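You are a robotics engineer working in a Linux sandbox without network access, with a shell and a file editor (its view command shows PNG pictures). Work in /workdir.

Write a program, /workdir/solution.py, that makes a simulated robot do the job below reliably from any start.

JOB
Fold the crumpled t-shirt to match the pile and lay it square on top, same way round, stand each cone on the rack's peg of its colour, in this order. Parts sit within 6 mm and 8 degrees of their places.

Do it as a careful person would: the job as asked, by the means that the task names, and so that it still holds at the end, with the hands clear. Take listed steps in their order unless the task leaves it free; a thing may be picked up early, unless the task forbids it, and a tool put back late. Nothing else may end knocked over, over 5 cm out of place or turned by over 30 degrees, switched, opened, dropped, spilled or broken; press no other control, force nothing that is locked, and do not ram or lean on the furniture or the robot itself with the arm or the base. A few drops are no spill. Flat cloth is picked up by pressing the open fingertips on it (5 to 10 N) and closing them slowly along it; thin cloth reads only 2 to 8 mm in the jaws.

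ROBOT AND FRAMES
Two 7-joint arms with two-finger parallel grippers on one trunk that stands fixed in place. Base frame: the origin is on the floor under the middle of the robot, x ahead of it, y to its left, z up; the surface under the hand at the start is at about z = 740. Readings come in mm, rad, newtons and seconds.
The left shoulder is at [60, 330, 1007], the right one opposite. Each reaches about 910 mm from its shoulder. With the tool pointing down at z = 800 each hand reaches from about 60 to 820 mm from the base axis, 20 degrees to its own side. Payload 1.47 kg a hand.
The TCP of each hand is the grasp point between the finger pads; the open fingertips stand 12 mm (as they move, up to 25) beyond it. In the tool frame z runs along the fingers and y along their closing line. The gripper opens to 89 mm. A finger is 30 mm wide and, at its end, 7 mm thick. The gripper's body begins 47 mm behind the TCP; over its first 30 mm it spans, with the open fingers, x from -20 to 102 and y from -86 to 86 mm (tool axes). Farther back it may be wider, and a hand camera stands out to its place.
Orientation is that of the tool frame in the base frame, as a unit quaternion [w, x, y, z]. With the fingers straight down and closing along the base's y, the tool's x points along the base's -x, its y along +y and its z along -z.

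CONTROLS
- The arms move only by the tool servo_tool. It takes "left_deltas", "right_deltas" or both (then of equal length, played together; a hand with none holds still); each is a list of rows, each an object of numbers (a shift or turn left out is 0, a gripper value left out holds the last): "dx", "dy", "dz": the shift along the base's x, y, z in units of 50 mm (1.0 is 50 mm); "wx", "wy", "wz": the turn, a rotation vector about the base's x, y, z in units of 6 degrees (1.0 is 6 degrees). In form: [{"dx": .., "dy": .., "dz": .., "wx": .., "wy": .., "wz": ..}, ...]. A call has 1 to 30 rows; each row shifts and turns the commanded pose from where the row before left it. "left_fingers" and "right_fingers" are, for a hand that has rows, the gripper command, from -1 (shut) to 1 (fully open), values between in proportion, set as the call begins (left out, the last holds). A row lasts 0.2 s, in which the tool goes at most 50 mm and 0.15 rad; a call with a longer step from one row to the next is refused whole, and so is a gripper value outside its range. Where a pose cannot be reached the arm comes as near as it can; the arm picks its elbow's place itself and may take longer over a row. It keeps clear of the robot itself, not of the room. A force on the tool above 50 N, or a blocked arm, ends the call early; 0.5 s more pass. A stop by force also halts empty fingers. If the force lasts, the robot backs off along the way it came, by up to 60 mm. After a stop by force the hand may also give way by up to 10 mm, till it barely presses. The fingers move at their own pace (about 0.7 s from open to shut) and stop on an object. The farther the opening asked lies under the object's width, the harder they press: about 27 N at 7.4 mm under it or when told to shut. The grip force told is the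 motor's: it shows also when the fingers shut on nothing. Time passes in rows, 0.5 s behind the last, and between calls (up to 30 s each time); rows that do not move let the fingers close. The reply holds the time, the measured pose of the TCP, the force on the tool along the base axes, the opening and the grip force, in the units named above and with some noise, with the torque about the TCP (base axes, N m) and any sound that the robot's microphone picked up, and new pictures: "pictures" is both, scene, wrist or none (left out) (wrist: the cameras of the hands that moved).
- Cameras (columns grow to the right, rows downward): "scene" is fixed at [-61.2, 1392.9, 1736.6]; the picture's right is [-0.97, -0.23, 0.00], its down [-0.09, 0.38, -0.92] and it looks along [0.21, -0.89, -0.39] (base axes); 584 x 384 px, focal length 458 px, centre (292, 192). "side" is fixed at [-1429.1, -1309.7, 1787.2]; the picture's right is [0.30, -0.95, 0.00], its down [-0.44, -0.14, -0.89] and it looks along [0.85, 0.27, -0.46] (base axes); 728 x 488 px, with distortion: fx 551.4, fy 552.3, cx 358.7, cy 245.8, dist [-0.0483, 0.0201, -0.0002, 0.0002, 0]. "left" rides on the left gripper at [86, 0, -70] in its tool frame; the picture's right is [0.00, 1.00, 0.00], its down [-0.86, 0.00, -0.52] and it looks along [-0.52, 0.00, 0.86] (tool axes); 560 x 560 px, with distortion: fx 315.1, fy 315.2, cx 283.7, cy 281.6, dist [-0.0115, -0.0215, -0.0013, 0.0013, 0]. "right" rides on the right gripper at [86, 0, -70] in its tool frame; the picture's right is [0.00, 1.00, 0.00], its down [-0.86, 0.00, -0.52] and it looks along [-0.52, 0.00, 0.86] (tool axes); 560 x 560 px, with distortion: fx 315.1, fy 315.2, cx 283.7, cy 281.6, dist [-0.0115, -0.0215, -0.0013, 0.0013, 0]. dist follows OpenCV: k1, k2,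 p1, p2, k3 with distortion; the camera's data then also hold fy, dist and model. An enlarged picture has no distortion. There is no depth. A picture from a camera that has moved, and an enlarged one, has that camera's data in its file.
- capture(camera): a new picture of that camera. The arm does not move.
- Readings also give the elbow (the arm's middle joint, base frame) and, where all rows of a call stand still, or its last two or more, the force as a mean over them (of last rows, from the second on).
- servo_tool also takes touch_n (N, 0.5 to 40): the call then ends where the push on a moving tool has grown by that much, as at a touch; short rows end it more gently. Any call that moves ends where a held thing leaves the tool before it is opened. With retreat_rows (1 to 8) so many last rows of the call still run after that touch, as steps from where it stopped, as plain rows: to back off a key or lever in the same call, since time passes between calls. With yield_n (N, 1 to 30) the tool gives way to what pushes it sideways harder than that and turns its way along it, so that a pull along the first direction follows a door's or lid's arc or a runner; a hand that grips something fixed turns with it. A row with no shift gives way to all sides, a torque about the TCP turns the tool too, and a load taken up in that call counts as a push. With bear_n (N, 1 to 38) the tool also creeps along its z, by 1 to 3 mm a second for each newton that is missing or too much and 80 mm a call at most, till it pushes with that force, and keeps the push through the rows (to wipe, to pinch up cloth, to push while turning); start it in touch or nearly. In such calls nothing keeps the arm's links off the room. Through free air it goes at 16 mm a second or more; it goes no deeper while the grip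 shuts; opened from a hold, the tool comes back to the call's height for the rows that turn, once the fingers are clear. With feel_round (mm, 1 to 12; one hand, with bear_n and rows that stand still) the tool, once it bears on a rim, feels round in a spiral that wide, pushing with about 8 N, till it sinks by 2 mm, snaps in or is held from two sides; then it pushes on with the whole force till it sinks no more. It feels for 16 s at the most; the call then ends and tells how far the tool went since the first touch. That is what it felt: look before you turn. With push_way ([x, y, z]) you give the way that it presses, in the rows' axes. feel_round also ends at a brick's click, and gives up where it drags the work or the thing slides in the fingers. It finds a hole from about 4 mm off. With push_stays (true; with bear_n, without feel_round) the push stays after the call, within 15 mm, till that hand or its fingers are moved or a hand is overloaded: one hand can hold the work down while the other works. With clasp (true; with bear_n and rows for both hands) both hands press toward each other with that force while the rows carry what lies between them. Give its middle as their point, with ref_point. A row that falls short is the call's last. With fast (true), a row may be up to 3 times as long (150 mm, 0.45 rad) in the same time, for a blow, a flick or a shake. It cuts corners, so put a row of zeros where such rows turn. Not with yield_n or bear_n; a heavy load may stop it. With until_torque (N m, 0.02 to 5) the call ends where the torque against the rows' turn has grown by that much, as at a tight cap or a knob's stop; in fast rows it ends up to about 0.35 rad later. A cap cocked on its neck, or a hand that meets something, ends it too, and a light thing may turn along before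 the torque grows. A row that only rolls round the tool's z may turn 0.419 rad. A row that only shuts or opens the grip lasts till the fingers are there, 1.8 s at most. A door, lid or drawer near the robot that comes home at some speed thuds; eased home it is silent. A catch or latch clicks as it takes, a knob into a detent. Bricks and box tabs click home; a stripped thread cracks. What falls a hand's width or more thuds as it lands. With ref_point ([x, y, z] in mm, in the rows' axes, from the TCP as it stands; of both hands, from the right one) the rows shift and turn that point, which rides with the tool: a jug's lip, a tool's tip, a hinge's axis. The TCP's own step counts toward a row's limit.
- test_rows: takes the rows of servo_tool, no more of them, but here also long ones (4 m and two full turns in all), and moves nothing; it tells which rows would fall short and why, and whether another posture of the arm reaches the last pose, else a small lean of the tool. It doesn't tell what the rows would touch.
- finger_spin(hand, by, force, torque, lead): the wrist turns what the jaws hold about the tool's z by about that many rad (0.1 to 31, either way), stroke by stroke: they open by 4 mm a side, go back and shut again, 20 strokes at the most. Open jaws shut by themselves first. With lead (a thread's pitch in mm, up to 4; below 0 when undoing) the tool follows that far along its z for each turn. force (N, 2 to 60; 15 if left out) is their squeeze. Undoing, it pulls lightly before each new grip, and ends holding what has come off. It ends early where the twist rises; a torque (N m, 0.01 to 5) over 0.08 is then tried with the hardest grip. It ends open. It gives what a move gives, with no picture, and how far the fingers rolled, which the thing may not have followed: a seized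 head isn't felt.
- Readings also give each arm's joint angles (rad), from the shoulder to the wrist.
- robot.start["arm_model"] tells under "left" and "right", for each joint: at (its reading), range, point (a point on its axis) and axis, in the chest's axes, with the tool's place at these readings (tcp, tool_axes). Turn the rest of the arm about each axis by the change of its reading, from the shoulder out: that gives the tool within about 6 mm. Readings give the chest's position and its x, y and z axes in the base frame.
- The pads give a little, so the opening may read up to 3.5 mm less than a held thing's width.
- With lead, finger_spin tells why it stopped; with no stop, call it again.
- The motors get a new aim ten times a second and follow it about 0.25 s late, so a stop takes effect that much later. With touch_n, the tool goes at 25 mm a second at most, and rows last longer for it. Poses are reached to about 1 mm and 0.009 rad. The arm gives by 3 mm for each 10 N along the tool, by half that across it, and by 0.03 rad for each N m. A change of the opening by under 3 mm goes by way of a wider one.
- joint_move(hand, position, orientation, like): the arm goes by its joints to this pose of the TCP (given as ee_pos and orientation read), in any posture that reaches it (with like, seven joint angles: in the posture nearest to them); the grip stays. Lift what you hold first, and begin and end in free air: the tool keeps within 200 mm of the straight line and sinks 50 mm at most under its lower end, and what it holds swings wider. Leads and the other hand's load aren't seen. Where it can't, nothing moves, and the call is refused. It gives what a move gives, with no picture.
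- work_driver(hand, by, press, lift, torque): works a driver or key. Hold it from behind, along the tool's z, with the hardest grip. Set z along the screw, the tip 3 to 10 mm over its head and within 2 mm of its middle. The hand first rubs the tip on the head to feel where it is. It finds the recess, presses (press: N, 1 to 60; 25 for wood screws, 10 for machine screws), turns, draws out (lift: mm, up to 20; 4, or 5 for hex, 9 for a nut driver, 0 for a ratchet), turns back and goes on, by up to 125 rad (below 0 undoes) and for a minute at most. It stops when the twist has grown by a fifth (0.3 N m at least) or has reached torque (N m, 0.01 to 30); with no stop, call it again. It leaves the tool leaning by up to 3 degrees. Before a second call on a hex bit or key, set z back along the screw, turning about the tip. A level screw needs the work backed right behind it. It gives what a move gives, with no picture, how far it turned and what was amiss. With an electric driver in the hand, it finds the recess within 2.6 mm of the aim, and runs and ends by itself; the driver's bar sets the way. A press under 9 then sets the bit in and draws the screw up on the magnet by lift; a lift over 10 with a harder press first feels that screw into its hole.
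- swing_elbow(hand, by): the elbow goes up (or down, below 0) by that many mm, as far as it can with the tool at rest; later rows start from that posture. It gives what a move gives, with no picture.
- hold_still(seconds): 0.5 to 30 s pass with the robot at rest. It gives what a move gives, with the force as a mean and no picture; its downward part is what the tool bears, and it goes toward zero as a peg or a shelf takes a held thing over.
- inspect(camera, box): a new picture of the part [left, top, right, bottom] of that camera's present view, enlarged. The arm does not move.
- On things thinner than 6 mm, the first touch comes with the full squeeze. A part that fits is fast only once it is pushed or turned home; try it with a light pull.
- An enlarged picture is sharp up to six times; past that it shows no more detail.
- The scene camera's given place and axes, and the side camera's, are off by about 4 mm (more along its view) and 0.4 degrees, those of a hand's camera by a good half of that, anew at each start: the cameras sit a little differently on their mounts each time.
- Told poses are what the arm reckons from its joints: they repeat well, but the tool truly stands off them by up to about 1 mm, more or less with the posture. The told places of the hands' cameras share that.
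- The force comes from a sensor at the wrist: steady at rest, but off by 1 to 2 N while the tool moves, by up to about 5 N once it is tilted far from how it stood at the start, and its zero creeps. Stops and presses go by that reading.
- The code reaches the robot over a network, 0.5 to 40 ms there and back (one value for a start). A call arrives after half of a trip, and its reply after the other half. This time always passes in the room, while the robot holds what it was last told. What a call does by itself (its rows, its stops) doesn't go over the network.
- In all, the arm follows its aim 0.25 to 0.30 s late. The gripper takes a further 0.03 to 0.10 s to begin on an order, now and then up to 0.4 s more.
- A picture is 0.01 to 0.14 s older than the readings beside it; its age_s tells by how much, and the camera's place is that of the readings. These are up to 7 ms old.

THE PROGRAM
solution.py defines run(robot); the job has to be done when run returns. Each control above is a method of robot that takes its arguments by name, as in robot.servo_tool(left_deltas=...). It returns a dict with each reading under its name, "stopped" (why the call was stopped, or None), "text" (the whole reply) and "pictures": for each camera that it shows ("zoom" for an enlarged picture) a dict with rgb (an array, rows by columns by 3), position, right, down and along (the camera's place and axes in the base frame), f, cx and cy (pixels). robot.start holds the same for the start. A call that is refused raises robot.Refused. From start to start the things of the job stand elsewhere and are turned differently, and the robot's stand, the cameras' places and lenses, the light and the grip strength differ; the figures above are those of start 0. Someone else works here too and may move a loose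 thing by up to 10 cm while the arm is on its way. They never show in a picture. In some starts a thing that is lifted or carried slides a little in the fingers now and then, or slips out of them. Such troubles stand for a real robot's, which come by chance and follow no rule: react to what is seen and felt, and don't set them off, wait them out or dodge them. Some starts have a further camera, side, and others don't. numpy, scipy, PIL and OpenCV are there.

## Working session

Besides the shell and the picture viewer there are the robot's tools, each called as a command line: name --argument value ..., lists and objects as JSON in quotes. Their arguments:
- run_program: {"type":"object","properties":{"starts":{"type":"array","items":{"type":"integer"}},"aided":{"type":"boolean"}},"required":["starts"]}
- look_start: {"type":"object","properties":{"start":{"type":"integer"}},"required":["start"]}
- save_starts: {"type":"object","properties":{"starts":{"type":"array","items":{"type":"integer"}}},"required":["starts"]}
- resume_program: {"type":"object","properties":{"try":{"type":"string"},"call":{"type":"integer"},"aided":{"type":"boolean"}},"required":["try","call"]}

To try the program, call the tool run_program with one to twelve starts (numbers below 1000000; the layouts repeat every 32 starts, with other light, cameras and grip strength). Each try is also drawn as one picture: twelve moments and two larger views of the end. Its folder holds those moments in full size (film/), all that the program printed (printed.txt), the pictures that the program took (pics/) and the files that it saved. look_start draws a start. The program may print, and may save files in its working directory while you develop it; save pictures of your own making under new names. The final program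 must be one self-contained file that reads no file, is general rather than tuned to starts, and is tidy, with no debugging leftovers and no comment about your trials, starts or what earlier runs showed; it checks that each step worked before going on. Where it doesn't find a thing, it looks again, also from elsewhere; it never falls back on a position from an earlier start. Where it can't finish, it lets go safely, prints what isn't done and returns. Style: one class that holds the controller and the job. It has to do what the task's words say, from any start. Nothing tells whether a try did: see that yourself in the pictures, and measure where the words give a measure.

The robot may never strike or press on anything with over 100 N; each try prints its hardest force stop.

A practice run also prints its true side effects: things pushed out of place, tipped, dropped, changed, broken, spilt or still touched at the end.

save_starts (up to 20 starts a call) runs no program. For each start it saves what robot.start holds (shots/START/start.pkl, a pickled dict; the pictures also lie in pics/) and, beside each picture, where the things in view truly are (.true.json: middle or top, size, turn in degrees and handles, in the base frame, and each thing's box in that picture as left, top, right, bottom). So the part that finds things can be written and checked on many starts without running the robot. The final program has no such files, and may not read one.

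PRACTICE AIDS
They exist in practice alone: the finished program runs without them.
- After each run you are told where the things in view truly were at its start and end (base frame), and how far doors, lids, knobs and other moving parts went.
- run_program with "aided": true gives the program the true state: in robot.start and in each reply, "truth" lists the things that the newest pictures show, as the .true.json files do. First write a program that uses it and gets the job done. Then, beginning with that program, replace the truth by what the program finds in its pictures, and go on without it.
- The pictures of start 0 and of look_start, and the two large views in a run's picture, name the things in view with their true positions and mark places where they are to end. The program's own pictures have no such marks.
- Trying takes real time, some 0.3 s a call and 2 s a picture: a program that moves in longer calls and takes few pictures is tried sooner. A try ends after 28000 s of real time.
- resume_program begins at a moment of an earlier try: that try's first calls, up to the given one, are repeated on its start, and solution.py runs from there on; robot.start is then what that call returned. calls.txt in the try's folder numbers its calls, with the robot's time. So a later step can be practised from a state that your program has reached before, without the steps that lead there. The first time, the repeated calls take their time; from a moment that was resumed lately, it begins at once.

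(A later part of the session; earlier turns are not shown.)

```bash
cd /workdir && cat src/10_base.py src/20_cam.py src/30_cloth_vision.py
```

```text
import collections
import itertools
import math
import operator

import cv2
import numpy as np
from scipy import ndimage, optimize, spatial
from scipy.spatial.transform import Rotation

HANDS = ("left", "right")
SIDE = {"left": 1.0, "right": -1.0}
SHOULDER = {"left": np.array([60.0, 330.0, 1007.0]), "right": np.array([60.0, -330.0, 1007.0])}
TOOL_DOWN = np.diag([-1.0, 1.0, -1.0])
FULL_OPEN = 89.0
TABLE = 740.0
OTHER = {"left": "right", "right": "left"}
PARKED = {hand: np.array([300.0, side * 620.0, 1100.0, side * (math.pi + 0.6), 0.0, 0.0]) for hand, side in SIDE.items()}

PILE_TOP = TABLE + 68.0
PILE_SIZE = np.array([229.0, 189.0])
HALF_SHIRT = np.array([[6, 0], [0, 54], [9.5, 62], [44, 143], [125, 245], [200, 188], [180, 154], [429, 153]])
SHIRT = np.vstack([HALF_SHIRT, HALF_SHIRT[::-1] * [1, -1]])
SHIRT_LENGTH, SHIRT_WIDTH = 429.0, 306.0
PINCH = 24.0
PEEL = ((10, 60), (130, 210), (400, 290), (420, 455))
CHEST_FOLD, HEM_FOLD, SKEW = 90.0, 94.0, 0.15
SIDE_STROKE, SIDE_RELEASE = 18.0, 16.0
SHOULDER_HOLD, CROSS_LEAN, CROSS_STROKE, CROSS_RELEASE = 66.0, 0.25, 10.0, 30.0
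PACK_INSET = 22.0

RACK_TOP = TABLE + 15.5
RACK_SIZE = np.array([205.0, 125.0])
PEGS = {"red": (-72.0, 32.0), "yellow": (0.0, 32.0), "green": (72.0, 32.0), "blue": (-36.0, -32.0), "white": (36.0, -32.0)}
CONE_RADIUS = {"red": 21.0, "yellow": 20.5, "green": 19.5, "blue": 19.0, "white": 18.0}
THREAD_HUE = {"red": (0.8, -0.12), "yellow": (0.26, -1.1), "green": (-0.33, -0.48), "blue": (-0.16, 0.3), "white": (0.07, -0.14)}
CONE_HEIGHT, CONE_HOLD, PEG_HEIGHT = 85.0, 40.0, 40.0
CONE_OPEN, LYING_TILT = 58.0, 1.19
CAMERA_MOUNT = np.array([86.0, 0.0, -70.0])
CIRCLE = np.array([[math.cos(k * math.pi / 16), math.sin(k * math.pi / 16)] for k in range(32)])
UP = np.array([0.0, 0.0, 1.0])
POSE_SCALE = np.array([1.0, 1.0, 1.0, 60.0, 150.0, 150.0])
FIRST = operator.itemgetter(0)

Cone = collections.namedtuple("Cone", "colour base axis score")


def unit(v):
    v = np.asarray(v, float)
    return v / max(np.linalg.norm(v), 1e-9)


def heading(angle):
    return np.array([math.cos(angle), math.sin(angle)])


def bearing(v):
    return math.atan2(v[1], v[0])


def wrap(angle):
    return (angle + math.pi) % (2 * math.pi) - math.pi


def tip_length(opening):
    """How far the fingertips stand beyond the TCP at this opening."""
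    return math.sqrt(55.0 ** 2 - (opening / 2 - 9.0) ** 2) - 30.0


def tool_axes(pose):
    """A pose is x, y, z, the yaw of the tool and the lean of its fingers toward x and y."""
    lean = Rotation.from_rotvec([pose[5], -pose[4], 0.0])
    return (lean * Rotation.from_rotvec([0.0, 0.0, pose[3]])).as_matrix() @ TOOL_DOWN


def attitude(axes, near):
    """The yaw, taken next to a given one, and the lean of a tool with these axes."""
    along = axes[:, 2]
    lean = unit(along[:2]) * math.atan2(np.linalg.norm(along[:2]), -along[2])
    upright = Rotation.from_rotvec([lean[1], -lean[0], 0.0]).as_matrix().T @ axes
    return near + wrap(bearing(-upright[:, 0]) - near), lean


def tip_pose(point, yaw, lean=(0.0, 0.0), opening=0.0):
    """The pose that puts the middle between the fingertips at a point."""
    pose = np.array([*point, yaw, *lean], float)
    pose[:3] -= tool_axes(pose)[:, 2] * tip_length(opening)
    return pose


def stretch_of(hand, pose):
    """How far from the shoulder the arm's wrist joint stands at this pose."""
    along = tool_axes(pose)[:, 2]
    wrist = pose[:3] - along * 247.0 - SHOULDER[hand]
    ahead = wrist @ along
    return math.hypot(ahead, np.linalg.norm(wrist - ahead * along) - 76.0)


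def reaches(hand, pose):
    return 160.0 < stretch_of(hand, pose) < 634.0


def free_yaw(hand, point):
    """The yaw from which the wrist can turn equally far either way."""
    return bearing(np.subtract(point[:2], SHOULDER[hand][:2])) + SIDE[hand] * math.pi


def reach_pose(hand, point, yaw, lean=(0.0, 0.0), opening=0.0):
    """The pose with the fingertips at a point, leaning outward or inward as far as the reach asks."""
    outward = unit(np.subtract(point[:2], SHOULDER[hand][:2]))
    if stretch_of(hand, tip_pose(point, yaw, lean, opening)) < 400.0:
        outward = -outward
    poses = []
    for extra in np.arange(0.0, 1.3, 0.03):
        poses.append(tip_pose(point, yaw, lean + outward * extra, opening))
        if reaches(hand, poses[-1]):
            return poses[-1]
    return min(poses, key=lambda pose: abs(stretch_of(hand, pose) - 400.0))


def resting(pose, opening):
    """The pose raised so that the lowest corner of the fingertips takes the place of their middle."""
    axes = tool_axes(pose)
    return shifted(pose, dz=abs(axes[2, 0]) * 12.0 + abs(axes[2, 1]) * (opening / 2 + 5.0))


def across(v):
    return np.array([-v[1], v[0]])


def resampled(points, step):
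    """Points at even steps along a closed polygon."""
    points = np.vstack([points, points[:1]])
    run = np.r_[0, np.cumsum(np.linalg.norm(np.diff(points, axis=0), axis=1))]
    marks = np.arange(0, run[-1], step)
    return np.stack([np.interp(marks, run, points[:, k]) for k in (0, 1)], 1)


def shifted(pose, dx=0.0, dy=0.0, dz=0.0):
    return pose + np.array([dx, dy, dz, 0.0, 0.0, 0.0])


def middle_of(cone):
    return cone.base + cone.axis * CONE_HEIGHT / 2


def lying_cone(colour, middle, angle, score=1.0):
    axis = unit([*heading(angle), -0.08])
    return Cone(colour, np.array([*middle, TABLE + CONE_RADIUS[colour] - 2.5]) - axis * 41, axis, score)


def holding(base, axis, side, tilt):
    """The right hand's pose on a cone: tilted about its closing line toward a side, on which its camera is."""
    side = unit(side - axis * (side @ axis))
    x, z = axis * math.sin(tilt) + side * math.cos(tilt), side * math.sin(tilt) - axis * math.cos(tilt)
    point = base + axis * CONE_HOLD - z * (12.0 + 10.0 * math.cos(tilt))
    free = free_yaw("right", point)
    yaw, lean = attitude(np.array([x, np.cross(z, x), z]).T, free)
    return np.array([*point, np.clip(yaw, free - 2.95, free + 2.95), *lean])


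def backed(pose, distance):
    """The pose drawn back along the fingers."""
    return shifted(pose, *(-distance * tool_axes(pose)[:, 2]))


class Trouble(Exception):
    """A step did not work."""


class Job:
    def __init__(self, robot):
        self.robot = robot
        self.state = dict(robot.start)
        self.edge = 200.0
        self.camera_error = np.zeros(3)
        self.cones = {}
        self.blocked = []

    # ---- motion ----

    def call(self, control, **arguments):
        reply = getattr(self.robot, control)(**arguments)
        self.state.update(reply)
        return reply

    def axes(self, hand):
        w, x, y, z = self.state[hand + "_orientation"]
        return Rotation.from_quat([x, y, z, w]).as_matrix()

    def opening(self, hand):
        return float(self.state[hand + "_gripper_width"])

    def pose(self, hand):
        position = np.array(self.state[hand + "_ee_pos"], float)
        expected = bearing(position - SHOULDER[hand]) + SIDE[hand] * (self.state[hand + "_joint angles"][6] + math.pi)
        yaw, lean = attitude(self.axes(hand), expected)
        return np.array([*position, yaw, *lean])

    def tip(self, hand):
        return self.pose(hand)[:3] + self.axes(hand)[:, 2] * tip_length(self.opening(hand))

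    def rows(self, paths, speed, turn=0.13):
        """Rows that take each hand through its poses, all hands passing their n-th poses together."""
        last = {hand: self.pose(hand) for hand in paths}
        rows = {hand: [] for hand in paths}
        for leg in zip(*paths.values()):
            count = 1
            for hand, goal in zip(paths, leg):
                change = goal - last[hand]
                angle = abs(change[3]) + np.linalg.norm(change[4:])
                count = max(count, math.ceil(np.linalg.norm(change[:3]) / (0.2 * speed)), math.ceil(angle / turn))
            for hand, goal in zip(paths, leg):
                poses = np.linspace(last[hand], goal, count + 1)
                for a, b in zip(poses, poses[1:]):
                    spin = Rotation.from_matrix(tool_axes(b) @ tool_axes(a).T).as_rotvec(degrees=True) / 6.0
                    values = [*(b[:3] - a[:3]) / 50.0, *spin]
                    rows[hand].append(dict(zip(("dx", "dy", "dz", "wx", "wy", "wz"), map(float, values))))
                last[hand] = np.array(goal, float)
        return rows

    def move(self, paths, speed=240.0, fingers=None, rest=0, pictures="none", **options):
        paths = {hand: np.atleast_2d(path) for hand, path in paths.items()}
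        rows = self.rows(paths, speed, 0.4 if options.get("fast") else 0.14)
        rows = {hand: own + [{"dx": 0.0}] * rest for hand, own in rows.items()}
        count = len(next(iter(rows.values())))
        for first in range(0, count, 30):
            arguments = {hand + "_deltas": own[first:first + 30] for hand, own in rows.items()}
            for hand, opening in (fingers or {}).items():
                arguments[hand + "_fingers"] = float(np.clip(2 * opening / FULL_OPEN - 1, -1, 1))
            reply = self.call("servo_tool", pictures=pictures if first + 30 >= count else "none", **arguments, **options)
            if reply["stopped"]:
                break
        return reply

    def grip(self, fingers, rows=1, **options):
        arguments = {hand + "_deltas": [{"dx": 0.0}] * rows for hand in fingers}
        for hand, opening in fingers.items():
            arguments[hand + "_fingers"] = float(np.clip(2 * opening / FULL_OPEN - 1, -1, 1))
        return self.call("servo_tool", **arguments, **options)


    def lift_clear(self, *hands, height=TABLE + 170.0):
        """Raises low hands straight up, above everything that stands on the table."""
        low = {hand: self.pose(hand) for hand in hands if self.pose(hand)[2] < height - 15}
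        if low:
            self.move({hand: reach_pose(hand, [*self.tip(hand)[:2], height - 20], pose[3], pose[4:], self.opening(hand))
                       for hand, pose in low.items()})

    def travel(self, poses, **options):
        """Takes hands through the air to these poses; a hand that has none gets out of the way."""
        self.lift_clear(*HANDS)
        idle = {hand: PARKED[hand] for hand in HANDS
                if hand not in poses and np.linalg.norm(self.pose(hand)[:3] - PARKED[hand][:3]) > 30}
        for hand in idle:
            if SIDE[hand] * (self.pose(hand)[1] - poses[OTHER[hand]][1]) < 150:
                self.move({hand: idle[hand]}, 450.0, fast=True)
        poses = {**idle, **poses}
        reply = self.move(poses, 450.0, fast=True, **options)
        for hand, pose in poses.items():
            angles = self.state[hand + "_joint angles"]
            if abs(angles[2]) > 1.1 or np.linalg.norm(self.pose(hand)[:3] - pose[:3]) > 15:
                self.unwind(hand, pose)
        return reply

    def unwind(self, hand, pose):
        """Brings an arm to a pose in free air with its elbow up."""
        azimuth = bearing(pose[:2] - SHOULDER[hand][:2])
        like = [-SIDE[hand] * azimuth, 0.0, 0.0, 1.6, 0.0, 1.4, SIDE[hand] * (pose[3] - azimuth) - math.pi]
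        x, y, z, w = Rotation.from_matrix(tool_axes(pose)).as_quat()
        try:
            self.call("joint_move", hand=hand, position=pose[:3].tolist(), orientation=[w, x, y, z], like=like)
        except self.robot.Refused:
            self.call("swing_elbow", hand=hand, by=150.0)
            self.move({hand: pose})
    # ---- cameras ----

    @staticmethod
    def project(picture, points):
        """The pixels at which a picture shows points of the base frame."""
        ray = np.asarray(points, float) - picture["position"]
        depth = np.maximum(ray @ picture["along"], 1e-3)
        x, y = ray @ picture["right"] / depth, ray @ picture["down"] / depth
        if "dist" in picture:
            k1, k2, p1, p2, k3 = picture["dist"]
            r2 = np.minimum(x * x + y * y, 2.2)
            gain = 1 + r2 * (k1 + r2 * (k2 + r2 * k3))
            x, y = (x * gain + 2 * p1 * x * y + p2 * (r2 + 2 * x * x),
                    y * gain + 2 * p2 * x * y + p1 * (r2 + 2 * y * y))
        return np.stack([picture["cx"] + picture["f"] * x - 0.5,
                         picture["cy"] + picture.get("fy", picture["f"]) * y - 0.5], -1)

    @staticmethod
    def rays(picture, pixels):
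        """The directions in the base frame in which pixels look."""
        pixels = np.asarray(pixels, float)
        flat = pixels.reshape(-1, 1, 2) + 0.5
        lens = np.array([[picture["f"], 0, picture["cx"]], [0, picture.get("fy", picture["f"]), picture["cy"]], [0, 0, 1]])
        xy = cv2.undistortPoints(flat, lens, np.asarray(picture.get("dist", np.zeros(5)), float)).reshape(pixels.shape)
        rays = xy[..., :1] * picture["right"] + xy[..., 1:] * picture["down"] + picture["along"]
        return rays / np.linalg.norm(rays, axis=-1, keepdims=True)

    def on_plane(self, picture, pixels, z):
        rays = self.rays(picture, pixels)
        return picture["position"] + rays * ((z - picture["position"][2]) / rays[..., 2:])

    def top_view(self, picture, centre, half, z, step=1.0):
        """The picture laid on a level plane, rows running along x and columns along y."""
        offsets = np.arange(-half, half, step)
        x, y = np.meshgrid(centre[0] + offsets, centre[1] + offsets, indexing="ij")
        pixels = self.project(picture, np.dstack([x, y, np.full_like(x, z)])).astype(np.float32)
        return cv2.remap(picture["rgb"], pixels[..., 0], pixels[..., 1], cv2.INTER_LINEAR)

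    def look_at(self, spot, hand=None, lean=0.27):
        """A picture from above a spot, by the hand that gets there best."""
        hand = hand or ("left" if spot[1] > 0 else "right")
        yaw = SIDE[hand] * math.pi
        pose = np.array([min(spot[0] - 90.0 + 96.0 * lean, self.edge + 420.0), spot[1], 1190.0, yaw, lean, 0.0])
        while stretch_of(hand, pose) > 630.0:
            pose[:2] += unit(SHOULDER[hand][:2] - pose[:2]) * 10
        self.travel({hand: pose}, fingers={hand: FULL_OPEN})
        return self.call("capture", camera=hand)["pictures"][hand]

    # ---- seeing cloth ----

    @staticmethod
    def teal(rgb):
        red, green, blue = cv2.split(cv2.GaussianBlur(rgb.astype(np.float32), (0, 0), 0.9))
        cool = (green + blue) / 2
        return ((cool - red) / (cool + red + 10) > 0.17) & (abs(green - blue) < 0.3 * cool + 3) & (cool > 22)

    @staticmethod
    def yellow(rgb):
        red, green, blue = cv2.split(cv2.GaussianBlur(rgb.astype(np.float32), (0, 0), 0.9))
        return (blue < 0.45 * green) & (green > 0.6 * red) & (green < 1.05 * red) & (red > 60)

    @staticmethod
    def blobs(mask, least):
        """The connected parts of a mask with their holes filled, the largest first."""
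        count, labels, stats, _ = cv2.connectedComponentsWithStats(mask.astype(np.uint8), connectivity=4)
        order = 1 + np.argsort(-stats[1:, cv2.CC_STAT_AREA])
        return [ndimage.binary_fill_holes(labels == k) for k in order if stats[k, cv2.CC_STAT_AREA] >= least]

    @staticmethod
    def corners(outline, reach=11, least=0.6):
        """The indices at which an outline, one point a millimetre and anticlockwise, turns sharply outward."""
        before = outline - np.roll(outline, reach, 0)
        after = np.roll(outline, -reach, 0) - outline
        turn = np.arctan2(before[:, 0] * after[:, 1] - before[:, 1] * after[:, 0], (before * after).sum(1))
        turn = ndimage.gaussian_filter1d(turn, 1.0, mode="wrap")
        return np.flatnonzero((turn > least) & (turn == ndimage.maximum_filter1d(turn, 2 * reach + 1, mode="wrap")))

    @staticmethod
    def outline(mask, origin):
        """The outline of a top view's mask in the base frame, one point a millimetre and anticlockwise."""
        contours = cv2.findContours(mask.astype(np.uint8), cv2.RETR_EXTERNAL, cv2.CHAIN_APPROX_NONE)[0]
        points = max(contours, key=cv2.contourArea)[:, 0, ::-1].astype(np.float32)
        if cv2.contourArea(points, True) < 0:
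            points = points[::-1]
        points = ndimage.gaussian_filter1d(points.astype(float), 1.0, axis=0, mode="wrap")
        return resampled(points, 1.0) + origin

    def straight_sides(self, outline, shortest, longest, bow=0.07):
        """The pairs of corners, in anticlockwise order, that a straight stretch of such a length joins."""
        found = []
        for a, b in itertools.permutations(self.corners(outline), 2):
            length = np.linalg.norm(outline[b] - outline[a])
            stretch = np.roll(outline, -a, 0)[:(b - a) % len(outline)] - outline[a]
            if shortest < length < longest and len(stretch) < 1.15 * length:
                if abs(stretch @ across(unit(outline[b] - outline[a]))).max() < bow * length:
                    found.append((outline[a], outline[b]))
        return found

    def pile_in(self, picture, near):
        """The middle of the pile's top shirt and the way its collar points, or None."""
        top = self.top_view(picture, near, 420, PILE_TOP)
        printed = self.yellow(top)
        for blob in self.blobs(self.teal(top) | printed, 20000):
            if (blob & printed).sum() > 900:
                points = self.outline(blob, near - 420)
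                centre, size, angle = cv2.minAreaRect(points.astype(np.float32))
                way = heading(math.radians(angle + (90 if size[0] < size[1] else 0)))
                motif = np.argwhere(blob & printed).mean(0) + near - 420
                if abs(sorted(size) - PILE_SIZE[::-1]).max() < 60:
                    return np.array(centre), way * np.sign((centre - motif) @ way)
        return None

    def front_edge(self, picture, y):
        """The x of the table's front edge beside the line through this y."""
        middle = np.array([picture["position"][0] - 150.0, y])
        grey = self.top_view(picture, middle, 250, TABLE).astype(float).sum(2)
        rows = np.median(grey[:, 210:290], axis=1)
        rise = np.log(rows[6:330] + 30) - np.log(rows[:324] + 30)
        return middle[0] - 249 + np.flatnonzero(rise >= min(0.22, rise.max())).max()

    def pile_box(self, margin):
        centre, way = self.pile
        half = PILE_SIZE / 2 + margin
        return np.array([[*(centre + a * half[0] * way + b * half[1] * across(way)), z]
                         for a in (-1, 1) for b in (-1, 1) for z in (TABLE + 8, PILE_TOP)])

    def shirt_in(self, picture, z=TABLE + 3):
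        """The outline of the loose shirt on the table, or None."""
        rgb = picture["rgb"].copy()
        hull = cv2.convexHull(self.project(picture, self.pile_box(10.0)).clip(-3000, 3000).astype(np.int32))
        cv2.fillConvexPoly(rgb, hull, (0, 0, 0))
        middle = np.array([self.edge + 380.0, picture["position"][1]])
        top = self.top_view({**picture, "rgb": rgb}, middle, 480, z)
        found = self.blobs(self.teal(top), 9000)
        return self.outline(found[0], middle - 480) if found else None

    def find_shirt(self, near):
        """The outline of the loose shirt, seen from about above it; it is looked for elsewhere if need be."""
        spots = [np.array(near, float)] + [np.array([self.edge + 380.0, self.pile[0][1] - dy]) for dy in (300, 0, 600)]
        for spot in spots:
            outline = self.shirt_in(self.look_at(spot))
            if outline is not None:
                middle = (outline.min(0) + outline.max(0)) / 2
                if np.linalg.norm(middle - spot) > 130:
                    better = self.shirt_in(self.look_at(middle))
                    return outline if better is None else better
                return outline
        raise Trouble("the shirt is nowhere to be seen")

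    @staticmethod
    def fit_shirt(outline, origin, angle):
        """Lays the flat shirt's pattern on an outline: the middle of its collar and the way to its hem."""
        pattern = resampled(SHIRT, 6.0)
        pattern = pattern[abs(pattern[:, 1]) < 158]
        tree = spatial.cKDTree(outline)

        def gaps(guess):
            way = heading(guess[2] / 200)
            return tree.query(guess[:2] + pattern @ np.array([way, across(way)]))[0]

        guess = np.array([*origin, angle * 200])
        for scale in (20.0, 4.0):
            guess = optimize.minimize(lambda g: np.log1p((gaps(g) / scale) ** 2).sum(), guess, method="Nelder-Mead",
                                      options={"initial_simplex": guess + np.vstack([np.zeros(3), np.eye(3) * scale]),
                                               "xatol": 0.3, "fatol": 0.3}).x
        return guess[:2], heading(guess[2] / 200)

    def collar_in(self, outline):
        """The indices of the collar's two points on an outline, in anticlockwise order, or None."""
        pattern = resampled(SHIRT, 3.0)
        pattern = pattern[(pattern[:, 0] < 30)]
        tree, best = spatial.cKDTree(outline), (5.0, None)
        for a, b in itertools.permutations(self.corners(outline, 8, 0.5), 2):
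            if 85 < np.linalg.norm(outline[b] - outline[a]) < 125 and (b - a) % len(outline) < 140:
                side = unit(outline[b] - outline[a])
                gaps = tree.query((outline[a] + outline[b]) / 2 + pattern @ np.array([across(side), side]))[0]
                middle = (outline[(a + (b - a) % len(outline) // 2) % len(outline)] - outline[a]) @ across(side)
                if middle > 2.0:
                    best = min(best, (np.minimum(gaps, 12.0).mean(), (a, b)), key=lambda choice: choice[0])
        return best[1]
```

```bash
cd /workdir && cat src/40_cloth.py
```

```text
    # ---- handling cloth ----

    def pinch_pose(self, hand, point, closing, opening, camera=None, lean=0.0, slant=0.0):
        """A pose that sets both fingertips down at a point: the tool leans only about its closing line."""
        camera = free_yaw(hand, point) if camera is None else camera
        choices = []
        for turn in np.arange(-1.5, 1.51, 0.1):
            yaw = camera + wrap(2 * (closing + turn + math.pi / 2 - camera)) / 2
            if abs(yaw - free_yaw(hand, point)) > 2.8:
                continue
            for tilt in np.arange(-0.9, 0.55, 0.05):
                toward = heading(yaw) * tilt
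                contact = point[:2] + unit(toward) * 10 * min(1.0, abs(tilt) / 0.2)
                pose = resting(tip_pose([*contact, point[2]], yaw, toward + heading(closing + turn) * slant, opening), opening)
                if reaches(hand, shifted(pose, dz=20)):
                    choices.append((abs(turn) + 1.3 * abs(tilt - lean), pose))
        if not choices:
            raise Trouble("the cloth is out of reach")
        return min(choices, key=lambda choice: choice[0])[1]

    def pinch(self, poses, opening, least, squeeze):
        """Presses open fingertips on cloth and shuts them; tells which hands hold some."""
        fingers = dict.fromkeys(poses, opening)
        above = {hand: reach_pose(hand, [*(pose[:3] + tool_axes(pose)[:, 2] * 24)[:2], TABLE + 150], pose[3], pose[4:], opening)
                 for hand, pose in poses.items()}
        self.move({hand: [above[hand], shifted(pose, dz=30), pose][-1 if self.tip(hand)[2] < TABLE + 60 else 0:]
                   for hand, pose in poses.items()}, fingers=fingers)
        self.grip(fingers, rows=2, bear_n=7)
        if squeeze:
            self.move({hand: shifted(self.pose(hand), *squeeze[hand]) for hand in poses}, 60.0)
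        self.grip(dict.fromkeys(poses, 0.0))
        self.move({hand: shifted(self.pose(hand), dz=14) for hand in poses}, rest=2)
        return [hand for hand in poses if self.opening(hand) > least]

    def holds_cloth(self, hand):
        return self.opening(hand) > 0.7

    def take(self, poses, opening=PINCH, least=1.3, squeeze=None):
        """Pinches cloth with each of these hands, trying again with wider fingers where one missed."""
        missed = dict(poses)
        for wider in (0.0, 6.0, 12.0):
            held = self.pinch(missed, opening + wider, least if wider < 12 else 1.3, squeeze)
            missed = {hand: pose for hand, pose in missed.items() if hand not in held}
            if not missed:
                return
            self.grip(dict.fromkeys(missed, opening + wider + 6))
        self.let_go(poses)
        raise Trouble("the cloth was not caught")

    def carry(self, paths, speed=240.0, **options):
        """Moves held cloth and checks that it is still held."""
        reply = self.move(paths, speed, **options)
        if reply["stopped"] or not all(self.holds_cloth(hand) for hand in paths):
            self.lay_anyhow(paths)
            raise Trouble("the cloth got away")

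    def lay_anyhow(self, hands):
        holding = [hand for hand in hands if self.holds_cloth(hand)]
        if holding:
            self.move({hand: reach_pose(hand, [self.edge + 300, self.lane + SIDE[hand] * 100 * (len(holding) - 1), TABLE + 90],
                                        self.pose(hand)[3]) for hand in holding})
        self.let_go(hands)

    def let_go(self, hands, way=(0.0, 0.0), opening=16.0):
        """Opens the fingers a little, strokes the cloth's edge along a way and rises."""
        self.grip(dict.fromkeys(hands, opening))
        paths = {}
        for hand in hands:
            tip, pose = self.tip(hand), self.pose(hand)
            paths[hand] = [reach_pose(hand, tip + step, pose[3], pose[4:], opening)
                           for step in ([*way, 0.0], [*np.multiply(way, 1.3), 30.0], [*np.multiply(way, 1.3), 170.0])]
        self.move(paths, 160.0)

    # ---- spreading the shirt ----

    def drag_out(self, outline):
        """Draws the heap by a sleeve into the lane, which unravels it."""
        middle, way = outline.mean(0), heading(-0.7)
        cuffs = [(a, b) for a, b in self.straight_sides(outline, 70, 112, 0.13) if across(unit(a - b)) @ way > 0.55]
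        if cuffs:
            a, b = max(cuffs, key=lambda cuff: (cuff[0] + cuff[1]) @ way)
            inward = across(unit(b - a))
            point = a + unit(b - a) * 15 + inward * 11
        else:
            point = outline[np.argmax(outline @ heading(-1.1))]
            inward = unit(middle - point)
            point = point + inward * 14
        pose = self.pinch_pose("left", np.r_[point, TABLE + 3], bearing(inward), PINCH)
        self.travel({"left": reach_pose("left", [*point, TABLE + 230], pose[3])})
        self.take({"left": pose})
        via = np.array([max(self.pile[0][0] + 250, point[0] - 100), self.pile[0][1] - 270])
        goal = np.array([self.edge + 120, self.lane - 110])
        yaw = pose[3] + wrap(bearing(via - goal) - bearing(inward)) - 1.3
        self.carry({"left": [reach_pose("left", [*via, TABLE + 200], (pose[3] + yaw) / 2),
                             reach_pose("left", [*(goal + unit(via - goal) * 140), TABLE + 200], yaw),
                             resting(reach_pose("left", [*goal, TABLE + 5], yaw), 0.0)]})
        self.let_go(["left"], unit(goal - via) * 20)
        return goal

    def both(self, x, y, z, span, yaw, inward):
        return {hand: resting(reach_pose(hand, [x, y + side * span / 2, z], side * yaw, (0.0, -side * inward)), 0.0)
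                for hand, side in SIDE.items()}

    def carry_both(self, stations, speed=240.0, **options):
        self.carry({hand: [station[hand] for station in stations] for hand in HANDS}, speed, **options)

    def stretch(self, station, span, step, widest):
        """Draws the hands apart till the cloth between them is taut."""
        while span < widest and self.state["right_ft_force"][1] - self.state["left_ft_force"][1] < self.slack + 2.5:
            span += step
            self.carry_both([station(span)], rest=2)
        return span

    def corner_pinch(self, hand, outline, corner, inward=None):
        if inward is None:
            inward = unit(outline[np.linalg.norm(outline - corner, axis=1) < 35].mean(0) - corner)
        return self.pinch_pose(hand, np.r_[corner + inward * 17, TABLE + 3], bearing(inward), PINCH)

    def approach(self, poses):
        self.travel({hand: reach_pose(hand, [*pose[:2], TABLE + 230], pose[3], pose[4:]) for hand, pose in poses.items()})

    def lay_by_sleeves(self, outline, left, right):
        """Lifts the shirt by both sleeves and lays it out away from the robot, which frees its hem."""
        poses = {"left": self.corner_pinch("left", outline, left), "right": self.corner_pinch("right", outline, right)}
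        self.approach(poses)
        self.take(poses)
        start, y = max(self.edge + 20, 235.0), self.wide_lane

        def hanging(span):
            return self.both(start, y - 50, TABLE + 365, span, math.pi, 0.3)

        rise = {hand: reach_pose(hand, self.tip(hand) + [0, 0, 150], self.pose(hand)[3]) for hand in HANDS}
        self.carry_both([rise, self.both(start + 130, y, TABLE + 365, 390, math.pi, 0.3), hanging(405)], rest=2)
        self.slack = self.state["right_ft_force"][1] - self.state["left_ft_force"][1]
        span = self.stretch(hanging, 410, 15, 480)
        self.carry_both([self.both(start + 60, y - 50, TABLE + 290, span, math.pi, 0.3),
                         self.both(start + 370, y, TABLE + 45, span, math.pi, 0.3),
                         self.both(start + 400, y, TABLE + 8, span - 10, math.pi, 0.3)])
        self.let_go(HANDS)

    def lay_by_hem(self, left, right):
        """Lifts the shirt by its hem corners and lays it out flat with the collar next to the robot."""
        along = unit(left - right)
        inward = -across(along)
        poses = {hand: self.pinch_pose(hand, np.r_[corner - SIDE[hand] * along * 16 + inward * 9, TABLE + 3],
                                       bearing(inward), 27.0, SIDE[hand] * 1.3 * math.pi)
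                 for hand, corner in zip(HANDS, (left, right))}
        self.approach(poses)
        self.take(poses, 27.0, 2.2)
        span = np.linalg.norm(left - right) - 32
        start, yaw = max(self.edge - 50, 200.0), 1.5 * math.pi
        end = max(self.edge + 435, start + 470)

        def hanging(span):
            return self.both(start, self.lane, TABLE + 455, span, yaw, 0.1)

        near = max(self.edge - 80, 200.0)
        self.carry_both([self.both(near + x, self.lane, TABLE + z, span - 10, yaw, 0.1) for x, z in PEEL] + [hanging(span - 12)], rest=2)
        self.slack = self.state["right_ft_force"][1] - self.state["left_ft_force"][1]
        span = self.stretch(hanging, span - 6, 8, 290)
        self.carry_both([self.both(start + 110, self.lane, TABLE + 385, span, yaw, 0.1),
                         self.both(end - 45, self.far_lane, TABLE + 50, span, yaw, 0.1),
                         self.both(end - 15, self.far_lane, TABLE + 12, span, yaw, 0.1),
                         self.both(end, self.far_lane, TABLE + 5, span, yaw, 0.1)])
        self.let_go(HANDS, (22.0, 0.0))
        return np.array([end + 10 - SHIRT_LENGTH, self.lane])

    def edge_poses(self, points, inward, opening=PINCH, lean=0.0, turn=0.0):
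        """Poses for pinching an edge with both hands, each camera turned away from the other hand if the wrist allows."""
        poses = {}
        for hand, point in points.items():
            free = free_yaw(hand, point)
            camera = free + wrap(bearing(points[OTHER[hand]][:2] - point[:2]) + turn / 2 - free) - turn / 2
            if abs(camera + turn / 2 - free) + abs(turn) / 2 > 2.75:
                camera -= math.copysign(math.pi, camera + turn / 2 - free)
            poses[hand] = self.pinch_pose(hand, point, bearing(inward), opening, camera, lean)
        return poses

    # ---- folding ----

    @staticmethod
    def in_frame(frame, points, side=1.0):
        return (points - frame[0]) @ np.array([frame[1], across(frame[1]) * side]).T

    @staticmethod
    def from_frame(frame, point, side=1.0):
        return frame[0] + frame[1] * point[0] + across(frame[1]) * side * point[1]

    def turn_over(self, arcs, layers):
        """Turns held edges over: each hand follows an arc given by its end, its height and its last lean."""
        paths = {}
        for hand, (end, height, lean) in arcs.items():
            pose, start, paths[hand] = self.pose(hand), self.tip(hand)[:2], []
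            for share in (0.2, 0.36, 0.5, 0.64, 0.78, 0.9, 1.0):
                point = start + (end - start) * (1 - math.cos(share * math.pi)) / 2
                z = TABLE + 3 + 2.0 * layers * share + height * math.sin(share * math.pi)
                paths[hand].append(resting(reach_pose(hand, [*point, z], pose[3], pose[4:] + (lean - pose[4:]) * share), 0.0))
        self.carry(paths, 200.0)

    def fold_side(self, hand, frame, seen, goal, height, layers, lean):
        """Folds a side inward, taking one of its points from where it is seen to a goal."""
        outward = across(frame[1]) * SIDE[hand]
        point = np.r_[self.from_frame(frame, seen, SIDE[hand]), TABLE + 3]
        pose = self.pinch_pose(hand, point, bearing(outward), PINCH)
        self.approach({hand: pose})
        self.take({hand: pose})
        self.turn_over({hand: (self.from_frame(frame, goal, SIDE[hand]), height, outward * lean)}, layers)
        self.let_go([hand], -outward * SIDE_STROKE, SIDE_RELEASE)

    def sleeve_end(self, outline, frame, side):
        """The point, in the shirt's frame, by which to take a sleeve."""
        flat = self.in_frame(frame, outline, side)
        sleeve = flat[(flat[:, 0] > 60) & (flat[:, 0] < 215)]
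        tip = sleeve[np.argmax(sleeve[:, 1] - 0.25 * abs(sleeve[:, 0] - 125))]
        inward = unit(unit(flat[np.linalg.norm(flat - tip, axis=1) < 35].mean(0) - tip) + [0.0, -1.0])
        return tip + inward * 15

    def fold_sleeve(self, hand, outline, frame):
        seen = self.sleeve_end(outline, frame, SIDE[hand])
        radius = seen[1] - CHEST_FOLD
        self.fold_side(hand, frame, seen, (seen[0] - SKEW * radius, CHEST_FOLD - radius), 0.7 * radius, 4 if hand == "left" else 6, 0.4)

    def fold_hem_corner(self, hand, outline, frame):
        flat = self.in_frame(frame, outline, SIDE[hand])
        tip = flat[np.argmax(flat @ [1.0, 0.8])]
        radius = SHIRT_WIDTH / 2 - 12 - HEM_FOLD
        self.fold_side(hand, frame, tip - [18, 12], (SHIRT_LENGTH - 24, HEM_FOLD - radius), 0.8 * radius, 3, 0.7)

    def edges_at(self, outline, frame, places):
        """Where an outline's right and left edges are at these places along a frame."""
        flat = self.in_frame(frame, outline)
        cuts = [flat[abs(flat[:, 0] - place) < 4][:, 1] for place in places]
        return np.array([(cut.min(), cut.max()) if len(cut) else (0.0, 0.0) for cut in cuts])

    def strip_frame(self, outline, frame):
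        """The frame of the shirt with its sides folded in, from the collar down its middle, and its length."""
        places = np.arange(60.0, 381.0, 40.0)
        slope, offset = np.polyfit(places, self.edges_at(outline, frame, places).mean(1), 1)
        frame = self.from_frame(frame, (0.0, offset)), heading(bearing(frame[1]) + slope)
        ends = np.percentile(self.in_frame(frame, outline)[:, 0], [1, 96])
        return (self.from_frame(frame, (ends[0], 0.0)), frame[1]), np.ptp(ends)

    def fold_across(self, outline, frame, length):
        """Folds the collar end of the strip over its hem end and tells about where the pack lies."""
        flat = self.in_frame(frame, outline)
        fold = np.clip(length - 195.0, 224.0, 233.0)
        edges = abs(self.edges_at(outline, frame, [50.0])[0, ::-1])
        aside = {hand: side * min(SHOULDER_HOLD, edge - 14.0) for (hand, side), edge in zip(SIDE.items(), edges)}
        held = {hand: flat[abs(flat[:, 1] - aside[hand]) < 6][:, 0].min() + 19.0 for hand in HANDS}
        poses = self.edge_poses({hand: np.r_[self.from_frame(frame, (held[hand], aside[hand])), TABLE + 6] for hand in HANDS}, -frame[1], 30.0, 0.25)
        self.approach(poses)
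        self.take(poses, 30.0)
        self.turn_over({hand: (self.from_frame(frame, (2 * fold - held[hand], aside[hand])), 0.6 * (fold - held[hand]),
                               -across(frame[1]) * side * CROSS_LEAN) for hand, side in SIDE.items()}, 9)
        self.let_go(HANDS, frame[1] * CROSS_STROKE, CROSS_RELEASE)
        return self.from_frame(frame, (1.5 * fold, 0.0))

    def pack_frame(self, outline, way):
        """The middle of the folded shirt, taken between its sides and between its collar and its fold, and its size."""
        for _ in range(2):
            frame = np.zeros(2), way
            ends = np.percentile(self.in_frame(frame, outline)[:, 0], [2, 93])
            places = np.linspace(ends[0] + 25, ends[1] - 45, 8)
            edges = self.edges_at(outline, frame, places)
            middle = self.from_frame(frame, (ends.mean(), edges.mean()))
            way = heading(bearing(way) + np.polyfit(places, edges.mean(1), 1)[0])
        return (middle, way), np.array([np.ptp(ends), np.ptp(edges, axis=1).mean()])

    def lay_on_pile(self, outline, frame, size):
        """Lifts the folded shirt by the corners of its fold and lays it on the pile, collar first."""
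        flat, way = self.in_frame(frame, outline), frame[1]
        edges = self.edges_at(outline, frame, [30.0 - size[0] / 2])[0, ::-1]
        aside = {hand: edge - side * PACK_INSET for (hand, side), edge in zip(SIDE.items(), edges)}
        held = {hand: np.array([flat[abs(flat[:, 1] - aside[hand]) < 6][:, 0].min() + 14.0, aside[hand]]) for hand in HANDS}
        poses = self.edge_poses({hand: np.r_[self.from_frame(frame, held[hand]), TABLE + 6] for hand in HANDS}, way, 44.0, 0.25)
        self.approach(poses)
        self.take(poses, 44.0, 2.2)
        held = {hand: held[hand] - [0, side * 4.0] for hand, side in SIDE.items()}
        drop = size[0] / 2 - held["left"][0]

        def at(place, ahead, z, lean=0.0):
            turn = wrap(bearing(place[1]) - bearing(way))
            station = {hand: resting(reach_pose(hand, [*self.from_frame(place, held[hand] + [ahead, 0]), z], poses[hand][3] + turn,
                                                place[1] * lean - side * across(place[1]) * 0.25), 0.0) for hand, side in SIDE.items()}
            back = unit(SHOULDER["right"][:2] - station["right"][:2]) * max(0.0, stretch_of("right", station["right"]) - 641.0)
            return {hand: shifted(pose, *back) for hand, pose in station.items()}

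        high = PILE_TOP + drop + 25
        self.carry_both([at(frame, drop * 0.2, TABLE + drop * 0.6), at(frame, drop * 0.5, high), at(self.pile, drop + 10, high)], 160.0, rest=2)
        self.carry_both([at(self.pile, drop * 0.8, PILE_TOP + drop * 0.85), at(self.pile, drop * 0.45, PILE_TOP + drop * 0.6),
                         at(self.pile, 15, PILE_TOP + 50, 0.4), at(self.pile, 4, PILE_TOP + 12, 0.4)], 110.0, rest=1)
        self.let_go(HANDS, -self.pile[1] * 14, 24.0)
```

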